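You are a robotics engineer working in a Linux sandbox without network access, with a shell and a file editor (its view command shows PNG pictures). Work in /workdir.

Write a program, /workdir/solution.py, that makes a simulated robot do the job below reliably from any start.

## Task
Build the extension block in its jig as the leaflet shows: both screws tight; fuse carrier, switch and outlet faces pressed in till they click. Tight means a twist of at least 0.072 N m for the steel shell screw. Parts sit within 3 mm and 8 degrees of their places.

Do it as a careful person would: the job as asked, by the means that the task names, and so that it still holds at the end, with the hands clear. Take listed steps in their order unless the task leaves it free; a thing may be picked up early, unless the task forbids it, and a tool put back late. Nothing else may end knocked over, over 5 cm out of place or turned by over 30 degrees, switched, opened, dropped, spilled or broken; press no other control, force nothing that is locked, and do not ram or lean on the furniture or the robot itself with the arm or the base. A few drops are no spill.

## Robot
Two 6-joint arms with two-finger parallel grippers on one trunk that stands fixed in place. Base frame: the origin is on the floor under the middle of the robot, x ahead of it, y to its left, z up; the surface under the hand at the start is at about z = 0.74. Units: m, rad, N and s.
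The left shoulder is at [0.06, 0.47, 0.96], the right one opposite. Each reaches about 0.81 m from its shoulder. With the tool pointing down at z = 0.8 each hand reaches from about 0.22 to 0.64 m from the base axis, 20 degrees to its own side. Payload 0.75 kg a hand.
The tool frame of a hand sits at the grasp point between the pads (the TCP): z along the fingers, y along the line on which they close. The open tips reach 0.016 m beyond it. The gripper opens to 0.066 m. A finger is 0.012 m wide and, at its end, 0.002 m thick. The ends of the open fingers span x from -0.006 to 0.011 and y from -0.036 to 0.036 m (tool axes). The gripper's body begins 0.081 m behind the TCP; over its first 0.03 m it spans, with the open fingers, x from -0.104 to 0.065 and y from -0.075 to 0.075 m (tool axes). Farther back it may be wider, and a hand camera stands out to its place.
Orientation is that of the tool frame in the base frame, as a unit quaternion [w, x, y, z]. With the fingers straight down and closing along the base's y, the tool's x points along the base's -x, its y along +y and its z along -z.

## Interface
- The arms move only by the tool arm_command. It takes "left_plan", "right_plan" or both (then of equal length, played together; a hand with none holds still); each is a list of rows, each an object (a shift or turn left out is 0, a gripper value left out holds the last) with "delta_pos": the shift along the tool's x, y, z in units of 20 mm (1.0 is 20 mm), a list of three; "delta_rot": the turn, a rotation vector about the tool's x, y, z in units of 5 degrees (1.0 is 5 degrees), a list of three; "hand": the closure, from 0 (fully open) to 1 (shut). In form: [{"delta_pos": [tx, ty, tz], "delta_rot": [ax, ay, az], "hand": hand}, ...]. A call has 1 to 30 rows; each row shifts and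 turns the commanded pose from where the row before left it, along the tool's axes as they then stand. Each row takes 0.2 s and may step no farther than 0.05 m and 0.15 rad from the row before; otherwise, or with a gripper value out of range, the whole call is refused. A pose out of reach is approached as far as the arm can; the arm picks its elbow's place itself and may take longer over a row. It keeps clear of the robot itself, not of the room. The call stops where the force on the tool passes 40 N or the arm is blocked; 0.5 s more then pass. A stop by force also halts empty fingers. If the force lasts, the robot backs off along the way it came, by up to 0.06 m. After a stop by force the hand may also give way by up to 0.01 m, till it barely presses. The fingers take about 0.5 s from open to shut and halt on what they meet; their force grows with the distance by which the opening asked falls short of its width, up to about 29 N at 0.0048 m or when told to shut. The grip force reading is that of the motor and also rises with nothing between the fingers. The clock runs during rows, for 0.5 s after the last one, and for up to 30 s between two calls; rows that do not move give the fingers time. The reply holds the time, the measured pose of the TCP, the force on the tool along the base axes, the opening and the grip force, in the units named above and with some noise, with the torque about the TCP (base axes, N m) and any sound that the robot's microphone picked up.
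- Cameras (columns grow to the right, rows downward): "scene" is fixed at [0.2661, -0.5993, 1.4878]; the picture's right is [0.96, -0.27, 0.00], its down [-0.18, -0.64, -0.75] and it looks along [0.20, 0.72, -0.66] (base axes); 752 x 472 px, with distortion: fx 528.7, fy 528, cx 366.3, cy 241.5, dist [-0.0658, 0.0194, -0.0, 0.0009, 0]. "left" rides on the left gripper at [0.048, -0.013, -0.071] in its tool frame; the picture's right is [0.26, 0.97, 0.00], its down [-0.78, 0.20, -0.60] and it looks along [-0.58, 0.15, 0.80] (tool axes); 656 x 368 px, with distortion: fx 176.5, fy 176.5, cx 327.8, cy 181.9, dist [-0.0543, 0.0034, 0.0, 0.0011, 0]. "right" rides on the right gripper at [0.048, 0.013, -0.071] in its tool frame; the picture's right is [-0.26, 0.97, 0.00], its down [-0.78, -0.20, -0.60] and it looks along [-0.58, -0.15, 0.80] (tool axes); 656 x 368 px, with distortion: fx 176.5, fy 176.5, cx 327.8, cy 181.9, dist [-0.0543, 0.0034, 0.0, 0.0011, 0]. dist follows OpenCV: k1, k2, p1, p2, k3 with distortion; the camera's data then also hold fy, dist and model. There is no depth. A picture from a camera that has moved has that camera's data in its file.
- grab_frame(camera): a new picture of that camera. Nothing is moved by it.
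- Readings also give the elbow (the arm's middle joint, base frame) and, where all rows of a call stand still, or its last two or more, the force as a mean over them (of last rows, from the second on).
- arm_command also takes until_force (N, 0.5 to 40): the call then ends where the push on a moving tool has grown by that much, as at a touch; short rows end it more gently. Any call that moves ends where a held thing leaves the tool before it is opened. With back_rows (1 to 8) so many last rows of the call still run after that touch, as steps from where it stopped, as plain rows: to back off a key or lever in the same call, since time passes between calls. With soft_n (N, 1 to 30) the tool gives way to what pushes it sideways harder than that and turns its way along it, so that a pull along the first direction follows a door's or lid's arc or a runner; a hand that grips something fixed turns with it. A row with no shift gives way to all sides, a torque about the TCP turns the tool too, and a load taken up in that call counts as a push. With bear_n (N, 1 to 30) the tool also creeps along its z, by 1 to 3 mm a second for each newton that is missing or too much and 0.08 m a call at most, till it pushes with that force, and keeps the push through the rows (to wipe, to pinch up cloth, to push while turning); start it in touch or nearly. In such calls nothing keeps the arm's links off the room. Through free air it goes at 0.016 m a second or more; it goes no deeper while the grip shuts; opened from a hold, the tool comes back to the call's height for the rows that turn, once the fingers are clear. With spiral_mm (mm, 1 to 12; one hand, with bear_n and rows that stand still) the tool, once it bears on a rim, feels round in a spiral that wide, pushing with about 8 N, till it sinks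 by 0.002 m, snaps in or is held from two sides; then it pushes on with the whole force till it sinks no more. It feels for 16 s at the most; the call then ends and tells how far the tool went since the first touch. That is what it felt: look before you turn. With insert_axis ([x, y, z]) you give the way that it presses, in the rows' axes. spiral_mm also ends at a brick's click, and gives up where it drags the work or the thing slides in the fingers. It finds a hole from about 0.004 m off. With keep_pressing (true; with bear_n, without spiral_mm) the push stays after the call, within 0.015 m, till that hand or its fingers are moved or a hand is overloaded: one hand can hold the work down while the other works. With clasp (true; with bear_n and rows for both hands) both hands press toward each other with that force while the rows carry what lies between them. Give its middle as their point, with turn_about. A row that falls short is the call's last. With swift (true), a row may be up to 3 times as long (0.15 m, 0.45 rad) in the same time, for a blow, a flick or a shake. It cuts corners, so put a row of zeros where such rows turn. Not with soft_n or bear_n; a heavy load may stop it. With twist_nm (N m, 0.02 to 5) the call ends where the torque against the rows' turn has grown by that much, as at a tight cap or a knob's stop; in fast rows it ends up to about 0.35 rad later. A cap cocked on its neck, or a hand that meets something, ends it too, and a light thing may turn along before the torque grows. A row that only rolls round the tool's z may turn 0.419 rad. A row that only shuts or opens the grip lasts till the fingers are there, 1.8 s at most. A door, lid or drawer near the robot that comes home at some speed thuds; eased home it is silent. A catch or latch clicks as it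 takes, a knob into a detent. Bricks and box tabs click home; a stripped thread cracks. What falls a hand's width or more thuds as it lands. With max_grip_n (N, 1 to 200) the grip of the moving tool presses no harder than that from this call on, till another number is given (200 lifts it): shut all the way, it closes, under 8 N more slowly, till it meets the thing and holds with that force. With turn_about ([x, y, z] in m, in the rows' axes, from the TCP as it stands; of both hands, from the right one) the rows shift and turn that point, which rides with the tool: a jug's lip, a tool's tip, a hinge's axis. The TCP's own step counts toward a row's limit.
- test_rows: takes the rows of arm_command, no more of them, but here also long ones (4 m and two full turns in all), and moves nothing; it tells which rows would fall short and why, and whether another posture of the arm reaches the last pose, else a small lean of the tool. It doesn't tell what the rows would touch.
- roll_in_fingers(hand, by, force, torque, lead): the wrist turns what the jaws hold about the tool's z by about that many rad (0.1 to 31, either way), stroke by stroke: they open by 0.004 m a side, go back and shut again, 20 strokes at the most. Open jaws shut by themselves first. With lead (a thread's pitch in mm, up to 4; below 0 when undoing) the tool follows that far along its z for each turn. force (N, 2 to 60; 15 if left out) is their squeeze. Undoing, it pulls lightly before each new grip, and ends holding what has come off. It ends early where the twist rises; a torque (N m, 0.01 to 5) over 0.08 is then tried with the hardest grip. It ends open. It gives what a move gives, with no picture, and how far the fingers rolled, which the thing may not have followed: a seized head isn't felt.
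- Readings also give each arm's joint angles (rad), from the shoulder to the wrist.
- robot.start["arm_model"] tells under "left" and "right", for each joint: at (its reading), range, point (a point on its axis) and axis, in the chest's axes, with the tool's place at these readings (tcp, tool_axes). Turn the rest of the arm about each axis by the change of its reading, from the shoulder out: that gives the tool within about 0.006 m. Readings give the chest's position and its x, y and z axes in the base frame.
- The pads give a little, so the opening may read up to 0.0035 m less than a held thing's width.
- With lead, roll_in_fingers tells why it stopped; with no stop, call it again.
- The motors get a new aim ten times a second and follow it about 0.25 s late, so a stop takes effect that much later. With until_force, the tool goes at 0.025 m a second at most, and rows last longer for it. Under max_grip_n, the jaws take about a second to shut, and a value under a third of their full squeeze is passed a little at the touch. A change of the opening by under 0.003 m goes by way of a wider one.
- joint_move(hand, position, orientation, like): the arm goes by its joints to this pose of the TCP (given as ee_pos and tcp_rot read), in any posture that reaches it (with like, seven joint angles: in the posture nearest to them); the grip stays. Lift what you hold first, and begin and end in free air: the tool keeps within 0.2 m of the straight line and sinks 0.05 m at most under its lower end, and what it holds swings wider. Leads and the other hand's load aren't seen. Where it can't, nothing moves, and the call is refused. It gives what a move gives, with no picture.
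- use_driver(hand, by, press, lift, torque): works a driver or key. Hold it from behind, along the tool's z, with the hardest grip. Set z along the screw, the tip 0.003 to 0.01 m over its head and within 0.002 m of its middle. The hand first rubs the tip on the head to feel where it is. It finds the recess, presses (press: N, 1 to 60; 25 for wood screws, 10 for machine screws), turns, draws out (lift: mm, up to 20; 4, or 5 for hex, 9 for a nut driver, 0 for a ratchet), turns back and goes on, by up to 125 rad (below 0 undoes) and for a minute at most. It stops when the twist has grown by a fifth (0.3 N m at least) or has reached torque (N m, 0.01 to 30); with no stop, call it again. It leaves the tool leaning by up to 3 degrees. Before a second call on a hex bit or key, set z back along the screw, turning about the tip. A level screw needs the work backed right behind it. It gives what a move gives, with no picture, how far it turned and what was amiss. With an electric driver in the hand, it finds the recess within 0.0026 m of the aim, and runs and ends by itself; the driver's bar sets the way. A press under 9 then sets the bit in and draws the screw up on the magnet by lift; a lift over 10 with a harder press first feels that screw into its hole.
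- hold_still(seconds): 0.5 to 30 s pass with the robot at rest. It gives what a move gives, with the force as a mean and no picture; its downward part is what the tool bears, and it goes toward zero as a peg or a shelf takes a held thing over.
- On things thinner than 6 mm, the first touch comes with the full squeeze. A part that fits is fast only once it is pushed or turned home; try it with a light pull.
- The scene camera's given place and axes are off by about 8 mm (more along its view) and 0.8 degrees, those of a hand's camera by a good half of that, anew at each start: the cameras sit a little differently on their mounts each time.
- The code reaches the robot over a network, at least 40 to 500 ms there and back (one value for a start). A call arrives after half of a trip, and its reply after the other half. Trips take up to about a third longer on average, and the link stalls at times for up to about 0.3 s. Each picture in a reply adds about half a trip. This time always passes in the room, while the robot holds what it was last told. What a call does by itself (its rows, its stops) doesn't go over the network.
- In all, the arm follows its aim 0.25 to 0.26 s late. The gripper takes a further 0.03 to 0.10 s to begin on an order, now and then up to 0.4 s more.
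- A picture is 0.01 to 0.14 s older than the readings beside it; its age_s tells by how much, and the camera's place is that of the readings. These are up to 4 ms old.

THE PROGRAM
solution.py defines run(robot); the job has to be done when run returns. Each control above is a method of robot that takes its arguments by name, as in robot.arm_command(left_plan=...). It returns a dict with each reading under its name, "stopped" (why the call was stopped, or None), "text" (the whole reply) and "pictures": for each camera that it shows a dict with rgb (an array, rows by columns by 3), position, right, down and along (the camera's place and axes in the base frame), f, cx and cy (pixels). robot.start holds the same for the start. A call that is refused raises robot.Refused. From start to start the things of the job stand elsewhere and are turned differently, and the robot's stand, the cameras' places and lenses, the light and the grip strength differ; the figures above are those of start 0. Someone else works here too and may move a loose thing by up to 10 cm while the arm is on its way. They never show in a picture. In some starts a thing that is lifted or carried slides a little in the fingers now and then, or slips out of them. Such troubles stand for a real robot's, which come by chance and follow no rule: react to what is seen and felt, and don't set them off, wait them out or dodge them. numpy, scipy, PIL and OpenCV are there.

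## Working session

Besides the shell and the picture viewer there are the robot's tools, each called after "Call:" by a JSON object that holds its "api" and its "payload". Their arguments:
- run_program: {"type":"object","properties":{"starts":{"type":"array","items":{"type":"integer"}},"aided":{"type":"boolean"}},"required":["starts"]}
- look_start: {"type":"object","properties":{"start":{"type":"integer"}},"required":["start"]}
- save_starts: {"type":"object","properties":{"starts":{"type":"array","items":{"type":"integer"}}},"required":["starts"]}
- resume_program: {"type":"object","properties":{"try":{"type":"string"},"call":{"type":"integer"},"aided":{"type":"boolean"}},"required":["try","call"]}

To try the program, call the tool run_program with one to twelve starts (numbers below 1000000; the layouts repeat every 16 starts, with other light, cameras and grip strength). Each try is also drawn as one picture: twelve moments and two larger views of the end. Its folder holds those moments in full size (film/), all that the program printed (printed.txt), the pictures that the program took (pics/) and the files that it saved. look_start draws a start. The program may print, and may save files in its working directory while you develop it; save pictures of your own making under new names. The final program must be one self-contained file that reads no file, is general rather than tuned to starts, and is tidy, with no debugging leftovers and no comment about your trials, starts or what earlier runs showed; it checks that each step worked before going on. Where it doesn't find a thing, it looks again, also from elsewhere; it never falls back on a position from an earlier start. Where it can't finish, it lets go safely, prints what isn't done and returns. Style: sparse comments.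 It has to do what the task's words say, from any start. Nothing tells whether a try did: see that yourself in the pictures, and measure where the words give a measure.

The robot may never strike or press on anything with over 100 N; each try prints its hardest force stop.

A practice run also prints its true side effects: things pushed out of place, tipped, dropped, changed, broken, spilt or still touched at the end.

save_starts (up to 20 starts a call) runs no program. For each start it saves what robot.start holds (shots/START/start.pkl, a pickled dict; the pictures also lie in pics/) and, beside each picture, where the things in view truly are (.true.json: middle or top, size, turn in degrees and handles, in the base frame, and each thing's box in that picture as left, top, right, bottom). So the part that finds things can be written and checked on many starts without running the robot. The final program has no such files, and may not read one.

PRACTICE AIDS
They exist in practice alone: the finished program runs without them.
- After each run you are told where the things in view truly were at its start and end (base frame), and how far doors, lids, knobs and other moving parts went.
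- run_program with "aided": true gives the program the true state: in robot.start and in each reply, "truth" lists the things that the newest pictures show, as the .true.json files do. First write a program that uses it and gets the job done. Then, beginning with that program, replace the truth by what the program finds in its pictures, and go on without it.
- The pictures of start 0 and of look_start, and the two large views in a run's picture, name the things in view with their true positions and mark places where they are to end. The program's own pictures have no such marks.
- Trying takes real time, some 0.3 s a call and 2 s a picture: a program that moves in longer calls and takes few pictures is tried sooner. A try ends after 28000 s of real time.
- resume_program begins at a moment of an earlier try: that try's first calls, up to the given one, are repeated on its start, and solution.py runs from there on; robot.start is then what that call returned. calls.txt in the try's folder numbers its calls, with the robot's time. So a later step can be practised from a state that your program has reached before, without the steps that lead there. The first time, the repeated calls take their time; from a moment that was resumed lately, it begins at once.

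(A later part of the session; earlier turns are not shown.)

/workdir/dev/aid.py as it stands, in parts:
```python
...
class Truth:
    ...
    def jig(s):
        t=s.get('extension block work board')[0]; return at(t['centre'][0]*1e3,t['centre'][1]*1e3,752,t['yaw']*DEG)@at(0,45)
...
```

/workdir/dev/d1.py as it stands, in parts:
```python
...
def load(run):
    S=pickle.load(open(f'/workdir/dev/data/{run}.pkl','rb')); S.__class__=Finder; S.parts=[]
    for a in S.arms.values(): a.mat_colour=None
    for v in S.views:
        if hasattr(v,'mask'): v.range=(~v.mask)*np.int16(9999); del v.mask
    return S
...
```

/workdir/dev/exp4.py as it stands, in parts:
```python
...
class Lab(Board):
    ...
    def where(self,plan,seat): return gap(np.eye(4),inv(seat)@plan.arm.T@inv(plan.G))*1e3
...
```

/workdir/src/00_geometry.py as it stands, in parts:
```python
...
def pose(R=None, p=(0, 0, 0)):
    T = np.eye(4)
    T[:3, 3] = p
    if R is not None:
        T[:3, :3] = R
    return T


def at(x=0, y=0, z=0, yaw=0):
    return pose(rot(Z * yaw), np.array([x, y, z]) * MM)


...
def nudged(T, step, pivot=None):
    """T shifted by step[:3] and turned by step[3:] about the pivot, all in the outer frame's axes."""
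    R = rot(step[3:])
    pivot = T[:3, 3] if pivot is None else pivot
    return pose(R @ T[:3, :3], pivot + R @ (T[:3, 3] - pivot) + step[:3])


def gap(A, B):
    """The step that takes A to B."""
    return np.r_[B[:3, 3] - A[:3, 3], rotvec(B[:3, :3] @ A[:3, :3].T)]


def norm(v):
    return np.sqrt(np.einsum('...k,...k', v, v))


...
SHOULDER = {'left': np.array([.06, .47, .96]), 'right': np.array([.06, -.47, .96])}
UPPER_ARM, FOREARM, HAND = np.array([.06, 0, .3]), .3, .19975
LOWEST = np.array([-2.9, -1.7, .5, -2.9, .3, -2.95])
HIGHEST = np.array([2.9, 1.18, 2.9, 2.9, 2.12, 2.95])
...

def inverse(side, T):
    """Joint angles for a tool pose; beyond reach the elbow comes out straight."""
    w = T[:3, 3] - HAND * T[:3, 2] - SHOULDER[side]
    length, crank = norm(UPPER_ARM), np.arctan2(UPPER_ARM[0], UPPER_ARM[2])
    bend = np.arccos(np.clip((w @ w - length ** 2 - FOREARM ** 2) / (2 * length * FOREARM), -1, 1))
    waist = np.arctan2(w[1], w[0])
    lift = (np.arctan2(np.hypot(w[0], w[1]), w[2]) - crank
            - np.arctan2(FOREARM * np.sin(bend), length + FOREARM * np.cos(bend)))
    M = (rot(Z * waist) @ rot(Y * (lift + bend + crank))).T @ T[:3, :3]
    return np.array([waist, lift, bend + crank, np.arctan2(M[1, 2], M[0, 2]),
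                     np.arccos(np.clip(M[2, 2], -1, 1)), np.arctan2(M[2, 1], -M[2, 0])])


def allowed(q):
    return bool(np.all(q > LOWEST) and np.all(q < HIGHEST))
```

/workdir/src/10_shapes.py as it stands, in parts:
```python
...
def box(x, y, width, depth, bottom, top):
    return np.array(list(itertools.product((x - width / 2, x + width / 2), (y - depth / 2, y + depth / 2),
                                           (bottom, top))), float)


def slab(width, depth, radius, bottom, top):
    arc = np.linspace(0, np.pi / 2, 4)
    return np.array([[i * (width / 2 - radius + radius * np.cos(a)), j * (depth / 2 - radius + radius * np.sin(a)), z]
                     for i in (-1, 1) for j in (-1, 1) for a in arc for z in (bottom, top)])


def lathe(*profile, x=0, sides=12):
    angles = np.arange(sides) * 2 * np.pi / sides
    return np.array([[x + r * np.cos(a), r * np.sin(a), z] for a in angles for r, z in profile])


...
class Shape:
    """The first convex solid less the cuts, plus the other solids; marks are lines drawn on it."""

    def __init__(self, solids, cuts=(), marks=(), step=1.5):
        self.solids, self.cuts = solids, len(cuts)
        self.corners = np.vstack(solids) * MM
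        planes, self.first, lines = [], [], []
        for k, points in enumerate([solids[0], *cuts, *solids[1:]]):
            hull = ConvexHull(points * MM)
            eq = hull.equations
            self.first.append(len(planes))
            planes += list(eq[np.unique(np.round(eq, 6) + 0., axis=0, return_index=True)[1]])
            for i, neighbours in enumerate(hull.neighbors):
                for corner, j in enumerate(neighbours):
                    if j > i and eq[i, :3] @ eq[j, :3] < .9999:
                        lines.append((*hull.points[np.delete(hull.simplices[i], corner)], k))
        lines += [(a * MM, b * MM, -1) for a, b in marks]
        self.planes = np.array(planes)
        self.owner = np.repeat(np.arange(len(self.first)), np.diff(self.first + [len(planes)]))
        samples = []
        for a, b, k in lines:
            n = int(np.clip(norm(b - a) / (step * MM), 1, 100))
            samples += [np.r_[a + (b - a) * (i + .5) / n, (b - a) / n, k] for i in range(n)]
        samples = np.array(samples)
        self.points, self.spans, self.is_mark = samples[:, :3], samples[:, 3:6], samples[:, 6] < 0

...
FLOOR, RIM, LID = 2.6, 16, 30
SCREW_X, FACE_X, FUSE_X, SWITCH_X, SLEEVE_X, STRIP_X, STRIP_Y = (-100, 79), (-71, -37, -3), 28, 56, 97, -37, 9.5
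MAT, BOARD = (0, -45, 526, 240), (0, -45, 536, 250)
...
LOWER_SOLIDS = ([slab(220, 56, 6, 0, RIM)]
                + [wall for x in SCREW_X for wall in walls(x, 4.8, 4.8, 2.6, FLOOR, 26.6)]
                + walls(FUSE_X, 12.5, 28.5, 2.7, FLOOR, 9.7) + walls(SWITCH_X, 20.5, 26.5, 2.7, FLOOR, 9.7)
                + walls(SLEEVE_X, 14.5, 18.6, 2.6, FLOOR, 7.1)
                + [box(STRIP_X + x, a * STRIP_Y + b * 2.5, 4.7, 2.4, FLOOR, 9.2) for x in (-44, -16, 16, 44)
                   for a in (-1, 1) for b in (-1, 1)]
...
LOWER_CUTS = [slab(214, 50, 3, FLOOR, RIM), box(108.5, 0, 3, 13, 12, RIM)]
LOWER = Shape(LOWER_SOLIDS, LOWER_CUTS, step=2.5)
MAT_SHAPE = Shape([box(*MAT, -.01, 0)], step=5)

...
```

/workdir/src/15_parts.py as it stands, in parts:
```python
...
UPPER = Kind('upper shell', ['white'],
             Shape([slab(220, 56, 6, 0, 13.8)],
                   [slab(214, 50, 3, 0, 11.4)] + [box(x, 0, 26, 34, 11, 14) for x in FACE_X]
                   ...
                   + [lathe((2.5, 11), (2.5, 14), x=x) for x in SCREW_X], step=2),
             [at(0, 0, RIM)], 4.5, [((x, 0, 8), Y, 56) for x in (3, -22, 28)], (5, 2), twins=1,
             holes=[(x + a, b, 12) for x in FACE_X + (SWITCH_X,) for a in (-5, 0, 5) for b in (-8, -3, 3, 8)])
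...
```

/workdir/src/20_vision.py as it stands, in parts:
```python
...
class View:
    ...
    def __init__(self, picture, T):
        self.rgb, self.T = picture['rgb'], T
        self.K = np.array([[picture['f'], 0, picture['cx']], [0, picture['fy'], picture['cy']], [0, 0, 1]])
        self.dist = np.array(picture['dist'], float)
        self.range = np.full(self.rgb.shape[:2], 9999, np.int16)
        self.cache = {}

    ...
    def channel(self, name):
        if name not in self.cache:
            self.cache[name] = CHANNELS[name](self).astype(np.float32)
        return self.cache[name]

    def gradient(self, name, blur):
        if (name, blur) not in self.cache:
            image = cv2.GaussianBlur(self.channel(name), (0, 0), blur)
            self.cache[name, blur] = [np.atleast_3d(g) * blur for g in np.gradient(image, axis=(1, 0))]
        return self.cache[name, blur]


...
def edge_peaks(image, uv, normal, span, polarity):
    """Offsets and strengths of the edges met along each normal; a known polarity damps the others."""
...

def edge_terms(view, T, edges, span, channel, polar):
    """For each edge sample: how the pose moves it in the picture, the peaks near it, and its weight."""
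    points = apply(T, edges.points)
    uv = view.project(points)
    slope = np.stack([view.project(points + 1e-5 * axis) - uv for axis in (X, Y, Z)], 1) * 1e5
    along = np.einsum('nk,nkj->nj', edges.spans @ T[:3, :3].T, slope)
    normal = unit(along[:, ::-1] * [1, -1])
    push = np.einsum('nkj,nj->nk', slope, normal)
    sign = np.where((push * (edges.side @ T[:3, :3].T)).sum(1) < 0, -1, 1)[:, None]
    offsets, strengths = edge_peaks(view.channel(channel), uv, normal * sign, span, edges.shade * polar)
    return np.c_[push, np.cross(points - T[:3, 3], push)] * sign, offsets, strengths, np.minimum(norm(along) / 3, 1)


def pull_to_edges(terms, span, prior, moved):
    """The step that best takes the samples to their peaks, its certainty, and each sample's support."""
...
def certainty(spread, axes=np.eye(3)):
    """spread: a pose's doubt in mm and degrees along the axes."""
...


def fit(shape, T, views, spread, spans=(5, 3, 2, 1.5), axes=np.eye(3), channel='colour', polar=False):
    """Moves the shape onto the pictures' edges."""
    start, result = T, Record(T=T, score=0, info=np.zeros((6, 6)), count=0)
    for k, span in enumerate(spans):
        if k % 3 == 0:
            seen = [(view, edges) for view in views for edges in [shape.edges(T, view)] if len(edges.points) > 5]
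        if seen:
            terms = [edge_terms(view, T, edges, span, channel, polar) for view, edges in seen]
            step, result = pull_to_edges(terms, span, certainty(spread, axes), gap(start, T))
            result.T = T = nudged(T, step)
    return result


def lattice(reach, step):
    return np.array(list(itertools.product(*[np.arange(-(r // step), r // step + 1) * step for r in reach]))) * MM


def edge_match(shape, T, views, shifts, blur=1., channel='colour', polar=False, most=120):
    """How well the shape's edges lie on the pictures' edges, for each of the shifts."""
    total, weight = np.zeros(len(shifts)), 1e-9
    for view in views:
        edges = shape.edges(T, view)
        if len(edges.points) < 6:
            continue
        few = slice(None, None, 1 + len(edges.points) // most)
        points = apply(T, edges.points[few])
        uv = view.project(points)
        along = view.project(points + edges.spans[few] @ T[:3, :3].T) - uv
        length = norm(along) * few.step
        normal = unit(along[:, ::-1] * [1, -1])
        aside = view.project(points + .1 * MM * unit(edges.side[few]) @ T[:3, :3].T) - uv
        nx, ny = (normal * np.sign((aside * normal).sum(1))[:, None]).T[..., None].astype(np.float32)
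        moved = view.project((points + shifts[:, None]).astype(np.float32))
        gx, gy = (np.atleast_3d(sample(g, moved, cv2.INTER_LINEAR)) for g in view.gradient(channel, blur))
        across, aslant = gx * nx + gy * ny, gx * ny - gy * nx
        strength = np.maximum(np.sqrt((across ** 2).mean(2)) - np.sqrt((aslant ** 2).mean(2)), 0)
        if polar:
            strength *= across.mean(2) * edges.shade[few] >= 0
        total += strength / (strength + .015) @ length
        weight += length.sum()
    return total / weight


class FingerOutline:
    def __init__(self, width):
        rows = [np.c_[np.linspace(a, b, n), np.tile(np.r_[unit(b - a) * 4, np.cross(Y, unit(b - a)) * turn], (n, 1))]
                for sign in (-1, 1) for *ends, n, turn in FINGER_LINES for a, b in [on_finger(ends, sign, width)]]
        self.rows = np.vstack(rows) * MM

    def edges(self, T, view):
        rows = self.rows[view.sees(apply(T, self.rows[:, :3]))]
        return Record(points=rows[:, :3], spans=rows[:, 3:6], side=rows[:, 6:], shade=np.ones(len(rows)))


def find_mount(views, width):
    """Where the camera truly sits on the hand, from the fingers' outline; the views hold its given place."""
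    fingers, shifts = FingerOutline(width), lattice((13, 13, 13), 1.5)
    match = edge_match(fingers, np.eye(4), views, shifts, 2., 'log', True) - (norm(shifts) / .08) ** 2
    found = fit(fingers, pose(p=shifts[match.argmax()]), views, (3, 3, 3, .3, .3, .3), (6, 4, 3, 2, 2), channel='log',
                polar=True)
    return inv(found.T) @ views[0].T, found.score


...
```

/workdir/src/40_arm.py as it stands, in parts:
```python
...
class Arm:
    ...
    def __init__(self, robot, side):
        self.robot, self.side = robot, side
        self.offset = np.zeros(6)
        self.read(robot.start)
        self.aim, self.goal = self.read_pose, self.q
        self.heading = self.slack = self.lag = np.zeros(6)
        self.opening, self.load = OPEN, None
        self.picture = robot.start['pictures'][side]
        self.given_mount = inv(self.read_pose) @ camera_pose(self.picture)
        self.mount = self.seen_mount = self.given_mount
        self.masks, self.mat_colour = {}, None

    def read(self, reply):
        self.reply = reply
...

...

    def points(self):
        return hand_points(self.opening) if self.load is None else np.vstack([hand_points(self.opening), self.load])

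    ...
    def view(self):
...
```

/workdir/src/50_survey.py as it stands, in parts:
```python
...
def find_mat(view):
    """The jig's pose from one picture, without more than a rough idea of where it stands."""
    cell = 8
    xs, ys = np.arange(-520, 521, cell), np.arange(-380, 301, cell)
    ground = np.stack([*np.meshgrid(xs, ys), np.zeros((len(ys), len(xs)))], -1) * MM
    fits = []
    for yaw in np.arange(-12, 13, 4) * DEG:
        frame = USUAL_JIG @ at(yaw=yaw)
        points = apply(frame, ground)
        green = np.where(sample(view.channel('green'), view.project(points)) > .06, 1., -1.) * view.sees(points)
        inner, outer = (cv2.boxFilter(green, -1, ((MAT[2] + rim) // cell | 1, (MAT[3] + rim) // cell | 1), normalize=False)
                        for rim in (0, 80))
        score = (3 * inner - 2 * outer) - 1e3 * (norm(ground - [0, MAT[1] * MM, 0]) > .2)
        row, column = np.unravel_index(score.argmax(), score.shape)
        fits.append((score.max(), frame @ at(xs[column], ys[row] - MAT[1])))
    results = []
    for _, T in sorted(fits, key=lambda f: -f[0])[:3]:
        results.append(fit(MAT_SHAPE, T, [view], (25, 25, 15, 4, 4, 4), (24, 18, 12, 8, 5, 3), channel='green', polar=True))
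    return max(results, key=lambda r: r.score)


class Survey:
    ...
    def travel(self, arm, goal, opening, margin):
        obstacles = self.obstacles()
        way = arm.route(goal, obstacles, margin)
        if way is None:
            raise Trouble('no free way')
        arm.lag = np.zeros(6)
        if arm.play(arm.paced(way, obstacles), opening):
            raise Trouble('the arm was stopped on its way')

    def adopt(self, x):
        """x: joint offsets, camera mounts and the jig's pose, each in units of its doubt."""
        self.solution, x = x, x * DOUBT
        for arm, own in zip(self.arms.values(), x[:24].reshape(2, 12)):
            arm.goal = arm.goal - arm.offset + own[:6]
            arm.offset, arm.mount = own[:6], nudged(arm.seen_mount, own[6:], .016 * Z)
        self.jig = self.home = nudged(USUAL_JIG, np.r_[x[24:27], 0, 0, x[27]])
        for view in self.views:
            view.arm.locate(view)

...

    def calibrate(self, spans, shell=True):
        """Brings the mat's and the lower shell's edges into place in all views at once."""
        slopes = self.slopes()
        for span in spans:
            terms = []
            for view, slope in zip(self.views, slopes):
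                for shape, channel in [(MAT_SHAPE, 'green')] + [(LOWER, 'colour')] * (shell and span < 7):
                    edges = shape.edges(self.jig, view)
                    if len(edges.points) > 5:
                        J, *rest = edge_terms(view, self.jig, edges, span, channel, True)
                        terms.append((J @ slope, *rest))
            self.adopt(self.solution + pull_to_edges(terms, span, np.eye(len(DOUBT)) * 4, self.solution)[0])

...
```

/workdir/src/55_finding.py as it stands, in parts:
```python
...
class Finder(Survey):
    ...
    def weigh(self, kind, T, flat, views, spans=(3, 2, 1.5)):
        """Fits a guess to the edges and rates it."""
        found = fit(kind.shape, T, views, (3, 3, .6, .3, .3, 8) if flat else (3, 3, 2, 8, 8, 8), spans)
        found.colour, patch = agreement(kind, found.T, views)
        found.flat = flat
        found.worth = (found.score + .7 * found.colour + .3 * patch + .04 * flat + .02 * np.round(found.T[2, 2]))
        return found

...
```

```bash
cd /workdir/dev; sed -n 128,212p ../runs/010_start14/log.txt | cut -c1-200; python3 show.py -p 010_start5 38 52 58 479 544 550 559 010_start2 52 68
```

```text
[287 605s c58] TRIAL switch corner [ 0.5 -0.4] OK pre [-1.2  1.  -1.4 -0.8  0.7  2.2] end [ 0.7 -0.3  2.   5.5 -0.1 -3.4] 10s
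[291 611s c58]       scrub [-0.5, 0.4, 4.2]
[292 612s c58] TRIAL switch scrub [-0.  1.] OK pre [-1.6 -0.   6.1 -0.2  4.2  4.2] end [ 1.3  1.4  3.5  4.  -4.7 -2.4] 5s
[294 614s c58] held switch 0.72 [ -0.1  -0.   -1.1   0.5 -18.4  -1.8]
[294 614s c58] again shell 0.48 696 [-2.1 -0.1 -0.3  0.4 -1.6  4.5] part in seat [-0.9  1.4 14.3  1.4 21.2 -1.8]
[297 619s c58] TRIAL switch peck [0. 0.] no pre [-0.6 -0.3  9.5 -0.3  0.3 -3.9] end [ 1.7  2.4  4.3  9.4 -9.4 -0.6] 5s
[304 631s c58]       corner [ 2.  -1.2 -1.8] [-1.3 -0.4 -3.7] [-1.6  0.8 -3.1]
[304 631s c58] TRIAL switch corner [0. 0.] OK pre [ 1.   0.9  1.4  2.4 -5.4 -0.1] end [ 0.7  0.1  1.4  2.  -2.3 -0.5] 10s
[305 631s c59] held switch 0.59 [ 0.6  0.2  1.1 -4.1 29.8  0.5]
[305 631s c59] in shell 0.48 735 [-2.2  0.2 -0.6  0.  -1.1  6.8] part in seat [  1.4   0.3   0.8  -1.4 -35.6  -6. ]
[305 631s c59] true [55.  0. 23.] yaw -1 tilt 2 z [0.759, 0.791]
[307 634s c59]   press 3 [ 1.8 -1.9 -1.9  1.  -4.6  0.2] [-3.1, 2.9, 2.8]
[308 635s c59]    >> arm_command  heard: snap
[308 635s c59]   press 6 [ 2.1 -1.7 -3.7  1.1 -1.5 -1.2] [-0.8, 0.6, 5.6]
[309 636s c59]   press 10 [ 2.2 -1.5 -4.1  1.1 -1.5 -1.2] [-0.8, 1.5, 8.4]
[310 637s c59]   press 15 [ 2.3 -1.4 -4.2  3.6 -4.1  2.1] [-4.1, 5.0, 16.0]
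[311 638s c59]   press 20 [ 2.5 -1.1 -4.5  5.2 -5.8  1. ] [10.5, -10.7, 22.4]
[312 640s c59]   press 25 [ 2.4 -0.8 -4.9  4.8 -5.7  3.9] [11.4, -12.4, 29.8]
[316 645s c59] done switch true [56. -0. 19.] yaw 0 tilt 0 z [0.755, 0.787]
[316 645s c59] plan fuse carrier 0.45
[320 659s c60] refit fuse carrier 0.7 [ 5.7  0.2  0.2  0.1  0.5 21.4]
[320 659s c60] pick fuse carrier right cost 0.45 tilt 14.98 q [ 1.018  0.631  1.64  -0.309  0.963 -1.116]
[323 664s c60]   at [-1.4  1.6 -0.5  3.4 -2.6  4.1]
[324 666s c60]   width 26.8 [-1.3  0.9 -1.1  3.4 -2.7  4.1]
[326 668s c60] held fuse carrier 0.56 [ -1.6   0.3  -2.4  -2.5 -99.2   4.3]
[330 683s c60] held fuse carrier 0.69 [  2.2  -0.    2.4  -1.8 108.5  -4. ]
[330 683s c61] hover shell 0.52 443 [ 0.3 -1.   0.2 -2.   1.6 -1.2] part in seat [   6.5    0.1   13.2   -2.  -115.6   -1.7]
[330 683s c61] q [0.772 0.967 0.945 0.322 1.005 2.182] tilt 20.98
[333 688s c61] TRIAL fuse carrier peck [0. 0.] OK pre [ 0.9  0.9  5.   1.8  4.  -4.1] end [ 1.   0.7  3.3  1.3  1.1 -1.4] 5s
[334 688s c61] held fuse carrier 0.69 [  -4.1   -0.1    1.4    0.4 -105.4   -5.8]
[334 688s c61] in shell 0.53 424 [-0.2 -0.6  0.2 -6.2 -0.1 -1.6] part in seat [ -3.5   0.6   0.5  -0.1 101.9   4.3]
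[334 688s c61] true [28.  0. 22.] yaw 180 tilt 0 z [0.758, 0.789]
[341 702s c61]       corner [ 1.   2.  -2.4] [-0.3 -0.2 -4.4] [ 0.  -0.5 -3.4]
[341 702s c61] TRIAL fuse carrier corner [0.9 0.4] OK pre [-2.5  1.5  2.8  6.3 -0.6  3.8] end [ 2.2 -0.8  3.4 -3.  -2.1 -0.4] 11s
[345 707s c61]       scrub [0.7, 0.5, 3.8]
[346 709s c61] TRIAL fuse carrier scrub [ 0.1 -0.4] no pre [ 1.3  1.7  7.6 -1.7 -3.6 -0.2] end [ 3.4 -2.9  4.4 -9.2 -4.7  1.4] 5s
[348 710s c61] held fuse carrier 0.68 [  -5.3   -0.2    2.1   -3.2 -120.8   10.5]
[348 710s c61] again shell 0.49 505 [ 0.7 -0.1  0.4 -4.1  0.5  3. ] part in seat [ -2.7  -3.2   9.4  -7.3 124.1 -15.5]
[351 715s c61] TRIAL fuse carrier peck [0. 0.] OK pre [ 1.5  0.6 10.1 -3.8 -3.2  4.7] end [ 0.3  1.1  1.8 -2.   0.  -2.4] 5s
[352 715s c61] held fuse carrier 0.73 [  -3.3   -0.1   -0.8    2.3 -110.8    0.7]
[352 715s c61] in shell 0.5 471 [ 0.8 -0.2  0.  -2.2  1.7  3.5] part in seat [ -3.2   1.4   1.   -2.7 112.2  -1.4]
[352 715s c61] true [24. -0. 27.] yaw 180 tilt 12 z [0.763, 0.795]
[354 718s c61]   press 3 [ 1.   2.3 -1.2 -0.7 -3.2 -0.3] [11.0, 8.3, -2.0]
[355 720s c61]   press 6 [-0.5  2.1 -1.9 -0.9  2.7  1.2] [7.7, 5.9, 1.5]
[356 721s c61]   press 10 [-1.2  1.9 -2.  -1.6  7.3 -0.5] [-0.1, -0.6, 5.8]
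[357 722s c61]   press 15 [-2.8  1.2 -3.1 -1.5 10.  -0.4] [-4.8, -3.1, 10.6]
[358 723s c61]   press 20 [-4.2  1.1 -3.7 -3.5 12.9  6.4] [1.9, 1.1, 17.8]
[359 724s c61]   press 25 [-9.6  0.6 -9.   2.1 22.6  3.6] [1.1, -1.5, 20.6]
[360 726s c61]    >> arm_command  heard: pop
[363 730s c62] done fuse carrier true [33. -1. 19.] yaw 180 tilt 45 z [0.756, 0.786]
[363 730s c62] plan cord sleeve 2.81
[366 739s c62] refit cord sleeve 0.45 [ 2.  -0.5  0.1  0.3 -1.1 23. ]
[366 739s c62] pick cord sleeve left cost 2.81 tilt 29.99 q [-0.439  0.359  2.329 -1.2    0.496 -0.954]
[369 744s c62]   at [-0.5  1.3 -0.6  3.1  4.3  1.6]
[370 746s c62]   width 16.7 [ 0.5  1.  -1.   6.4  2.   2.2]
[372 748s c63] held cord sleeve 0.44 [  1.3   1.5  -1.9  -7.9 -22.4  15.5]
[375 755s c63] held cord sleeve 0.43 [ -0.   -0.1  -3.1  -1.2 -81.7   2.4]
[375 755s c63] hover shell 0.43 257 [-2.2 -1.4 -0.3  1.1 -0.8  3. ] part in seat [-6.2 -1.1  8.7 -9.7 91.1 -8.5]
[375 755s c63] q [-0.814  1.091  0.786 -0.445  0.911 -2.207] tilt 30.17
[378 760s c63] TRIAL cord sleeve peck [0. 0.] no pre [-1.   0.   7.1  1.3 -4.  -0.7] end [ 0.   0.7  6.8  1.4 -6.  -5.2] 6s
[379 760s c63] held cord sleeve 0.36 [  0.5  -0.1   3.4  -4.1 104.5   4.9]
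[379 760s c63] rim shell 0.38 195 [-1.5 -1.4 -0.1  3.7 -0.5  1.2] part in seat [   1.7    1.     4.6    4.5 -115.8   -9.8]
[379 760s c63] true [106.   0.  17.] yaw -1 tilt 4 z [0.758, 0.78]
[386 772s c63]       corner [ 3.9 -2.6  1. ] [ 0.4 -1.3 -0.9] [-0.3 -1.4  1.2]
[386 772s c63] TRIAL cord sleeve corner [-0.7  0.9] no pre [ 0.4  0.1  1.7  0.5 -2.5 -4.4] end [ 1.3  0.7  5.8 -1.  -7.2 -3.6] 10s
[393 783s c63]       corner [ 2.6 -1.6 -0.8] [ 1.4 -0.5 -0.4] [-0.7  0.3 -2.9]
[393 783s c63] TRIAL cord sleeve corner [ 0.  -0.8] no pre [-0.4  1.4 -1.8  1.3 -0.1 -2.1] end [ 0.1 -1.2  1.8 -2.1  0.2 -6.7] 9s
[395 784s c64] held cord sleeve 0.47 [ -0.9  -0.   -2.5  -0.4 -92.4  -1.8]
[395 784s c64] again shell 0.44 256 [-2.5 -0.4 -0.   1.  -1.2 -0.6] part in seat [-3.3 -0.5 10.  -9.6 95.2 -3.2]
[399 792s c64]    >> arm_command  heard: snap
[402 803s c64]    >> arm_command  heard: pop
[403 807s c64]    >> arm_command  heard: snap
[405 814s c64]       scrub [0.2, 0.6, 4.8] [-0.6, 0.7, 3.8] [-0.2, 1.1, 3.8] [0.5, 1.3, 3.4] [-0.1, 1.2, 3.3] [0.9, 1.3, 3.3] [0.0, 1.5, 3.4]
[406 815s c64]    >> arm_command  heard: pop
[406 815s c64] TRIAL cord sleeve scrub [0.2 0.6] no pre [-1.  -0.7  4.9 -0.4  1.7  0.2] end [ 0.8  1.7  3.1 -2.3 -7.7 -2.4] 31s
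[407 817s c64]    >> arm_command  heard: snap
[417 846s c64]       scrub [0.3, -0.4, 3.3] [0.5, 0.8, 3.7] [0.4, 1.2, 3.6] [0.5, 1.0, 3.6] [0.5, 0.8, 3.5] [1.3, 1.0, 3.4] [0.4, 1.4, 3.3]
[418 847s c64] TRIAL cord sleeve scrub [0.2 0.8] no pre [-1.3 -1.8  4.5 -2.4  8.2 -3.3] end [ 1.4  1.6  3.4  2.2 -9.3 -2.3] 30s
[422 869s c64]    >> arm_command  heard: pop
[422 869s c64] TRIAL cord sleeve spiral [-0.9  0.1] no pre [ 0.2 -1.3  5.9  1.8  0.2 -2.1] end [  3.9   0.2   2.4  20.7 -11.7 -14.2] 20s
[430 877s c64] held cord sleeve 0.43 [ 0.4  0.   3.1  2.1 97.5 -5.9]
[430 877s c65] again shell 0.16 285 [ 1.3 -1.   0.3 -2.3  2.6  2.1] part in seat [ -2.2 -14.2   9.   -6.3 -56.   -4.7]
[433 883s c65] TRIAL cord sleeve peck [0. 0.] no pre [ 0.6 -3.6  5.1 -7.5  4.1 -7.6] end [ 1.9 -3.4  4.8 -4.2 -1.8 -8.3] 6s
[437 889s c65]    >> arm_command  heard: snap
[440 894s c65]       corner [ 0.5 -2.1 -0.3] [ 0.5 -2.1 -0. ] [-1.  -1.6  1.2]
```

View /workdir/v/a.png

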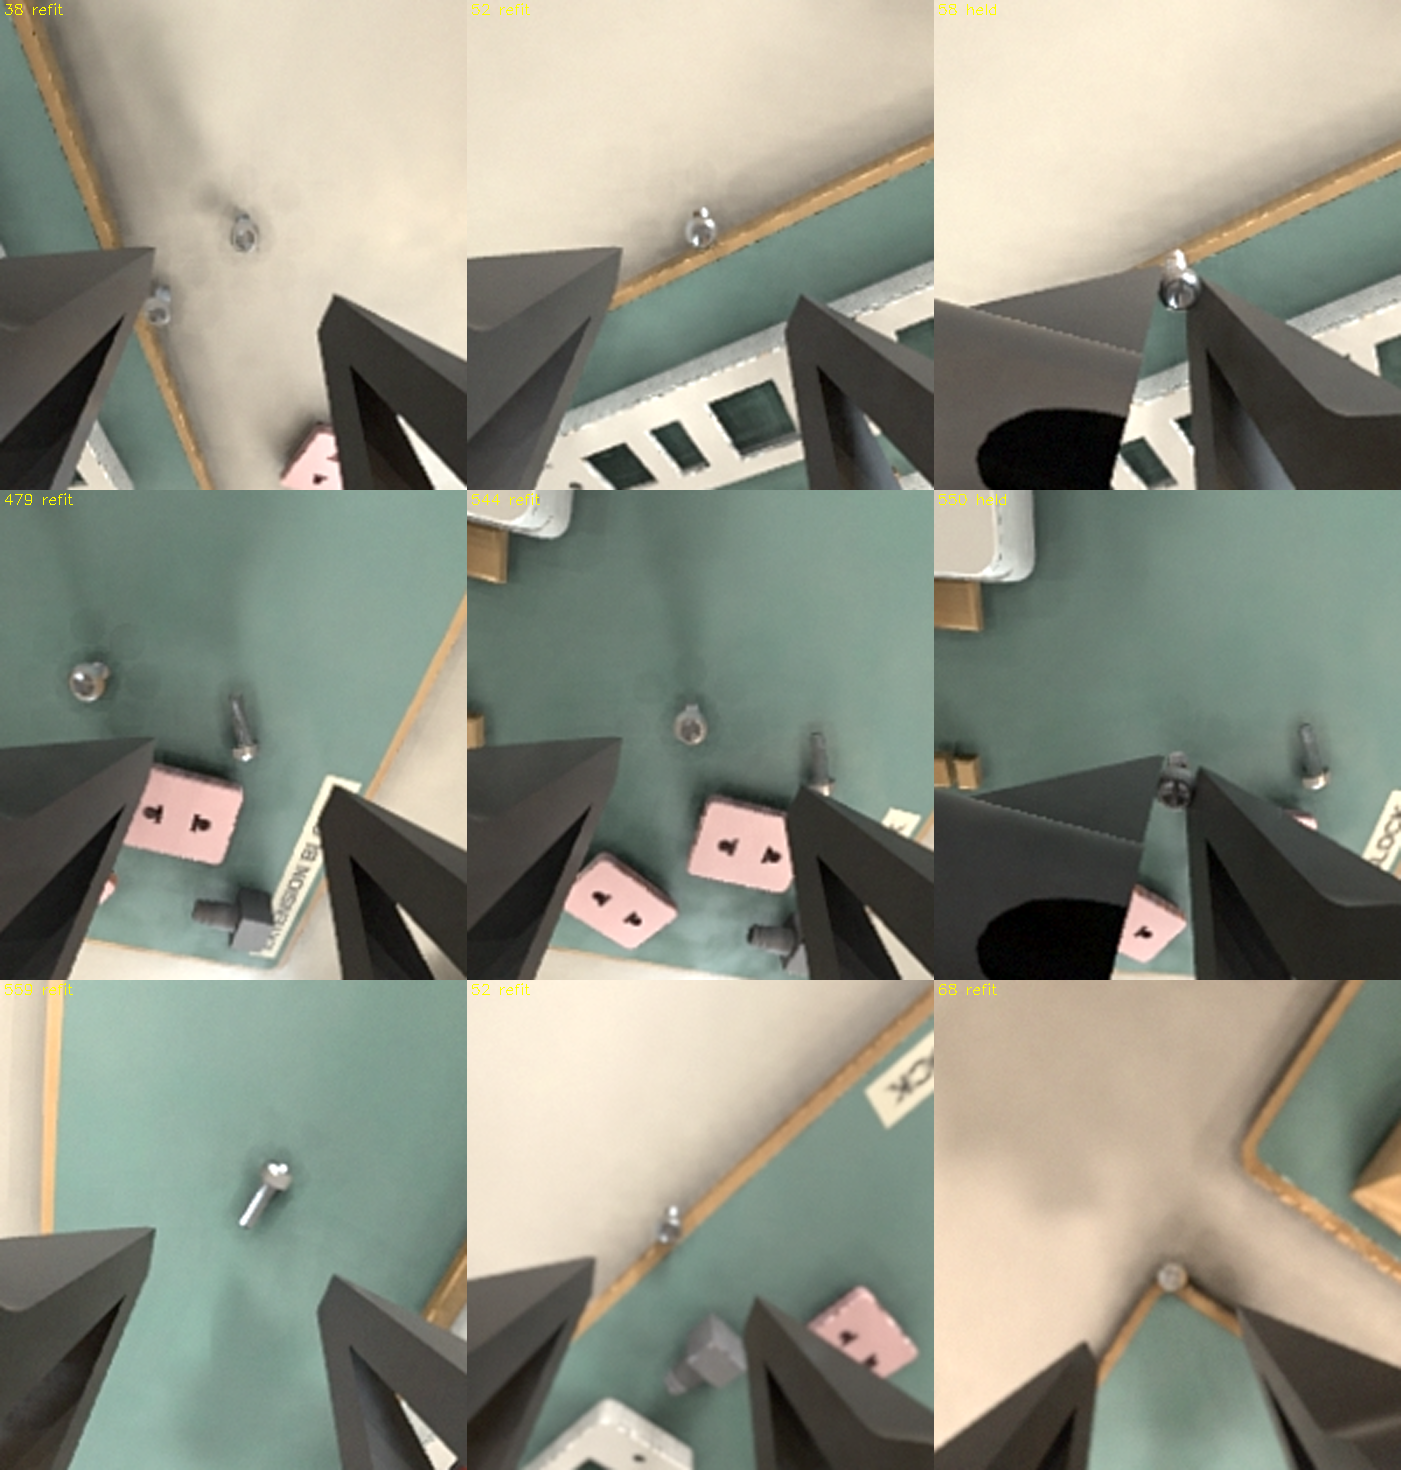

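```bash
cd /workdir; cp -r src src_old_010; python3 - <<'E'
import re
def sub(f,a,b,n=1):
    s=open(f).read(); assert s.count(a)>=1,(f,a); open(f,'w').write(s.replace(a,b) if n==0 else s.replace(a,b,n))
g='src/00_geometry.py'
s=open(g).read(); i=s.index('def inverse'); j=s.index('def allowed')
s=s[:i]+'''def inverse(side, T):
    """Joint angles for a tool pose or an array of them; beyond reach the elbow comes out straight."""
    w = T[..., :3, 3] - HAND * T[..., :3, 2] - SHOULDER[side]
    length, crank = norm(UPPER_ARM), np.arctan2(UPPER_ARM[0], UPPER_ARM[2])
    bend = np.arccos(np.clip((norm(w) ** 2 - length ** 2 - FOREARM ** 2) / (2 * length * FOREARM), -1, 1))
    waist = np.arctan2(w[..., 1], w[..., 0])
    lift = (np.arctan2(norm(w[..., :2]), w[..., 2]) - crank
            - np.arctan2(FOREARM * np.sin(bend), length + FOREARM * np.cos(bend)))
    c, s, C, S = np.cos(waist), np.sin(waist), np.cos(lift + bend + crank), np.sin(lift + bend + crank)
    M = np.stack([c * C, s * C, -S, -s, c, 0 * c, c * S, s * S, C], -1).reshape(*w.shape, 3) @ T[..., :3, :3]
    return np.stack([waist, lift, bend + crank, np.arctan2(M[..., 1, 2], M[..., 0, 2]),
                     np.arccos(np.clip(M[..., 2, 2], -1, 1)), np.arctan2(M[..., 2, 1], -M[..., 2, 0])], -1)


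def allowed(q):
    return ((q > LOWEST) & (q < HIGHEST)).all(-1)


def awkwardness(side, T):
    """The cost of working at each tool pose: near the ends of the joints' ranges or with the hand aslant."""
    q = inverse(side, T)
    bend, wrist, roll, slant = q[..., 2], q[..., 4], np.abs(q[..., 5]), 1 + T[..., 2, 2]
    excess = [3 * (.85 - bend), 4 * (bend - 2.1), 4 * (.65 - wrist), 2 * (roll - 2.5)]
    possible = allowed(q) & (bend > .62) & (wrist > .4) & (roll < 2.8) & (slant < .5)
    return np.where(possible, np.maximum(excess, 0).sum(0) + 4 * slant, np.inf)


'''
open(g,'w').write(s)

f='src/10_shapes.py'
sub(f,'''    def __init__(self, solids, cuts=(), marks=(), step=1.5):
        self.solids, self.cuts = solids, len(cuts)''','''    def __init__(self, solids, cuts=(), marks=(), step=1.5, channel='colour', polar=False):
        self.solids, self.cuts, self.channel, self.polar = solids, len(cuts), channel, polar''')
sub(f,'''LOWER = Shape(LOWER_SOLIDS, LOWER_CUTS, step=2.5)
MAT_SHAPE = Shape([box(*MAT, -.01, 0)], step=5)''','''UPPER_CUTS = ([slab(214, 50, 3, 0, 11.4), box(FUSE_X, 0, 13.4, 29.4, 11, 14), box(SWITCH_X, 0, 21.4, 27.6, 11, 14)]
              + [box(x, 0, 26, 34, 11, 14) for x in FACE_X] + [lathe((2.5, 11), (2.5, 14), x=x) for x in SCREW_X])
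LOWER = Shape(LOWER_SOLIDS, LOWER_CUTS, step=2.5, polar=True)
CLOSED = Shape([slab(220, 56, 6, 0, RIM + 13.8)], [cut + RIM * Z for cut in UPPER_CUTS], step=2)
MAT_SHAPE = Shape([box(*MAT, -.01, 0)], step=5, channel='green', polar=True)''')
f='src/15_parts.py'
s=open(f).read(); i=s.index("             Shape([slab(220, 56, 6, 0, 13.8)],"); j=s.index("             [at(0, 0, RIM)]")
s=s[:i]+"             Shape([slab(220, 56, 6, 0, 13.8)], UPPER_CUTS, step=2),\n"+s[j:]; open(f,'w').write(s)

f='src/20_vision.py'
sub(f,'def edge_terms(view, T, edges, span, channel, polar):','def edge_terms(view, shape, T, edges, span, pivot):')
sub(f,'edge_peaks(view.channel(channel), uv, normal * sign, span, edges.shade * polar)','edge_peaks(view.channel(shape.channel), uv, normal * sign, span, edges.shade * shape.polar)')
sub(f,'np.cross(points - T[:3, 3], push)] * sign','np.cross(points - pivot, push)] * sign')
s=open(f).read(); i=s.index('def fit('); j=s.index('def lattice')
s=s[:i]+'''def fit(shapes, T, views, spread, spans=(5, 3, 2, 1.5), axes=np.eye(3), pivot=(0, 0, 0)):
    """Moves shapes that share a pose onto the pictures' edges; they turn about the pivot, a point of theirs."""
    start, result = T @ pose(p=pivot), Record(T=T, score=0, info=np.zeros((6, 6)), count=0)
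    for k, span in enumerate(spans):
        if k % 3 == 0:
            seen = [(view, shape, edges) for view in views for shape in shapes for edges in [shape.edges(T, view)]
                    if len(edges.points) > 5]
        if seen:
            centre = T @ pose(p=pivot)
            terms = [edge_terms(view, shape, T, edges, span, centre[:3, 3]) for view, shape, edges in seen]
            step, result = pull_to_edges(terms, span, certainty(spread, axes), gap(start, centre))
            result.T = T = nudged(T, step, centre[:3, 3])
    return result


'''+s[j:]; open(f,'w').write(s)
sub(f,"blur=1., channel='colour', polar=False, most=120)","blur=1., most=120)")
sub(f,"view.gradient(channel, blur))","view.gradient(shape.channel, blur))")
sub(f,"        if polar:\n","        if shape.polar:\n")
sub(f,"class FingerOutline:\n","class FingerOutline:\n    channel, polar = 'log', True\n\n")
sub(f,"shifts, 2., 'log', True)","shifts, 2.)")
sub(f,"""fit(fingers, pose(p=shifts[match.argmax()]), views, (3, 3, 3, .3, .3, .3), (6, 4, 3, 2, 2), channel='log',
                polar=True)""","fit([fingers], pose(p=shifts[match.argmax()]), views, (3, 3, 3, .3, .3, .3), (6, 4, 3, 2, 2))")
f='src/50_survey.py'
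sub(f,"fit(MAT_SHAPE, T, [view], (25, 25, 15, 4, 4, 4), (24, 18, 12, 8, 5, 3), channel='green', polar=True)","fit([MAT_SHAPE], T, [view], (25, 25, 15, 4, 4, 4), (24, 18, 12, 8, 5, 3))")
sub(f,"for shape, channel in [(MAT_SHAPE, 'green')] + [(LOWER, 'colour')] * (shell and span < 7):","for shape in [MAT_SHAPE] + [LOWER] * (span < 7):")
sub(f,"edge_terms(view, self.jig, edges, span, channel, True)","edge_terms(view, shape, self.jig, edges, span, self.jig[:3, 3])")
sub(f,"def calibrate(self, spans, shell=True)","def calibrate(self, spans)")
sub(f,"""            arm.goal = arm.goal - arm.offset + own[:6]
            arm.offset, arm.mount = own[:6], nudged(arm.seen_mount, own[6:], .016 * Z)""","""            arm.usual_offset, arm.mount = own[:6], nudged(arm.seen_mount, own[6:], .016 * Z)
            arm.correct(arm.usual_offset)""")
sub(f,"""        obstacles = self.obstacles()
        way = arm.route""","""        arm.correct(arm.usual_offset)
        obstacles = self.obstacles()
        way = arm.route""")
f='src/55_finding.py'
sub(f,"fit(kind.shape, T, views, (3, 3, .6, .3, .3, 8) if flat else (3, 3, 2, 8, 8, 8), spans)","fit([kind.shape], T, views, (3, 3, .6, .3, .3, 8) if flat else (3, 3, 2, 8, 8, 8), spans,\n                    pivot=kind.middle)")
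f='src/40_arm.py'
sub(f,"        self.offset = np.zeros(6)\n","        self.offset = self.usual_offset = np.zeros(6)\n")
sub(f,"    def points(self):","""    def correct(self, offset):
        self.goal, self.offset = self.goal - self.offset + offset, offset

    def points(self):""")
E
cat > /tmp/t.py <<'E'
import pickle,glob,json
for s in range(16):
    T={(t['name'],tuple(t['centre'])):t for c in('scene','left','right') for t in json.load(open(f'/workdir/shots/{s}/pics/000_{c}.true.json'))['things']}.values()
    b=[t for t in T if t['name']=='extension block work board'][0]
    import numpy as np
    o=[(t['name'],round(-(t['centre'][1]-b['centre'][1])*1e3),round((t['centre'][0]-b['centre'][0]-.045)*1e3)) for t in T if abs(t['centre'][1]-b['centre'][1])<.40 and not any(w in t['name'] for w in('block','strip','fuse','mains switch','sleeve','shell screw','outlet face','screwdriver'))]
    print(s,b['centre'],b['yaw'],o)
E
python3 /tmp/t.py
```

```text
0 [0.505, 0.045, 0.775] -90.0 [('white socket module', 365, -100)]Traceback (most recent call last):
  File "/tmp/t.py", line 4, in <module>
    b=[t for t in T if t['name']=='extension block work board'][0]
      ~~~~~~~~~~~~~~~~~~~~~~~~~~~~~~~~~~~~~~~~~~~~~~~~~~~~~~~~~^^^
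IndexError: list index out of range
```

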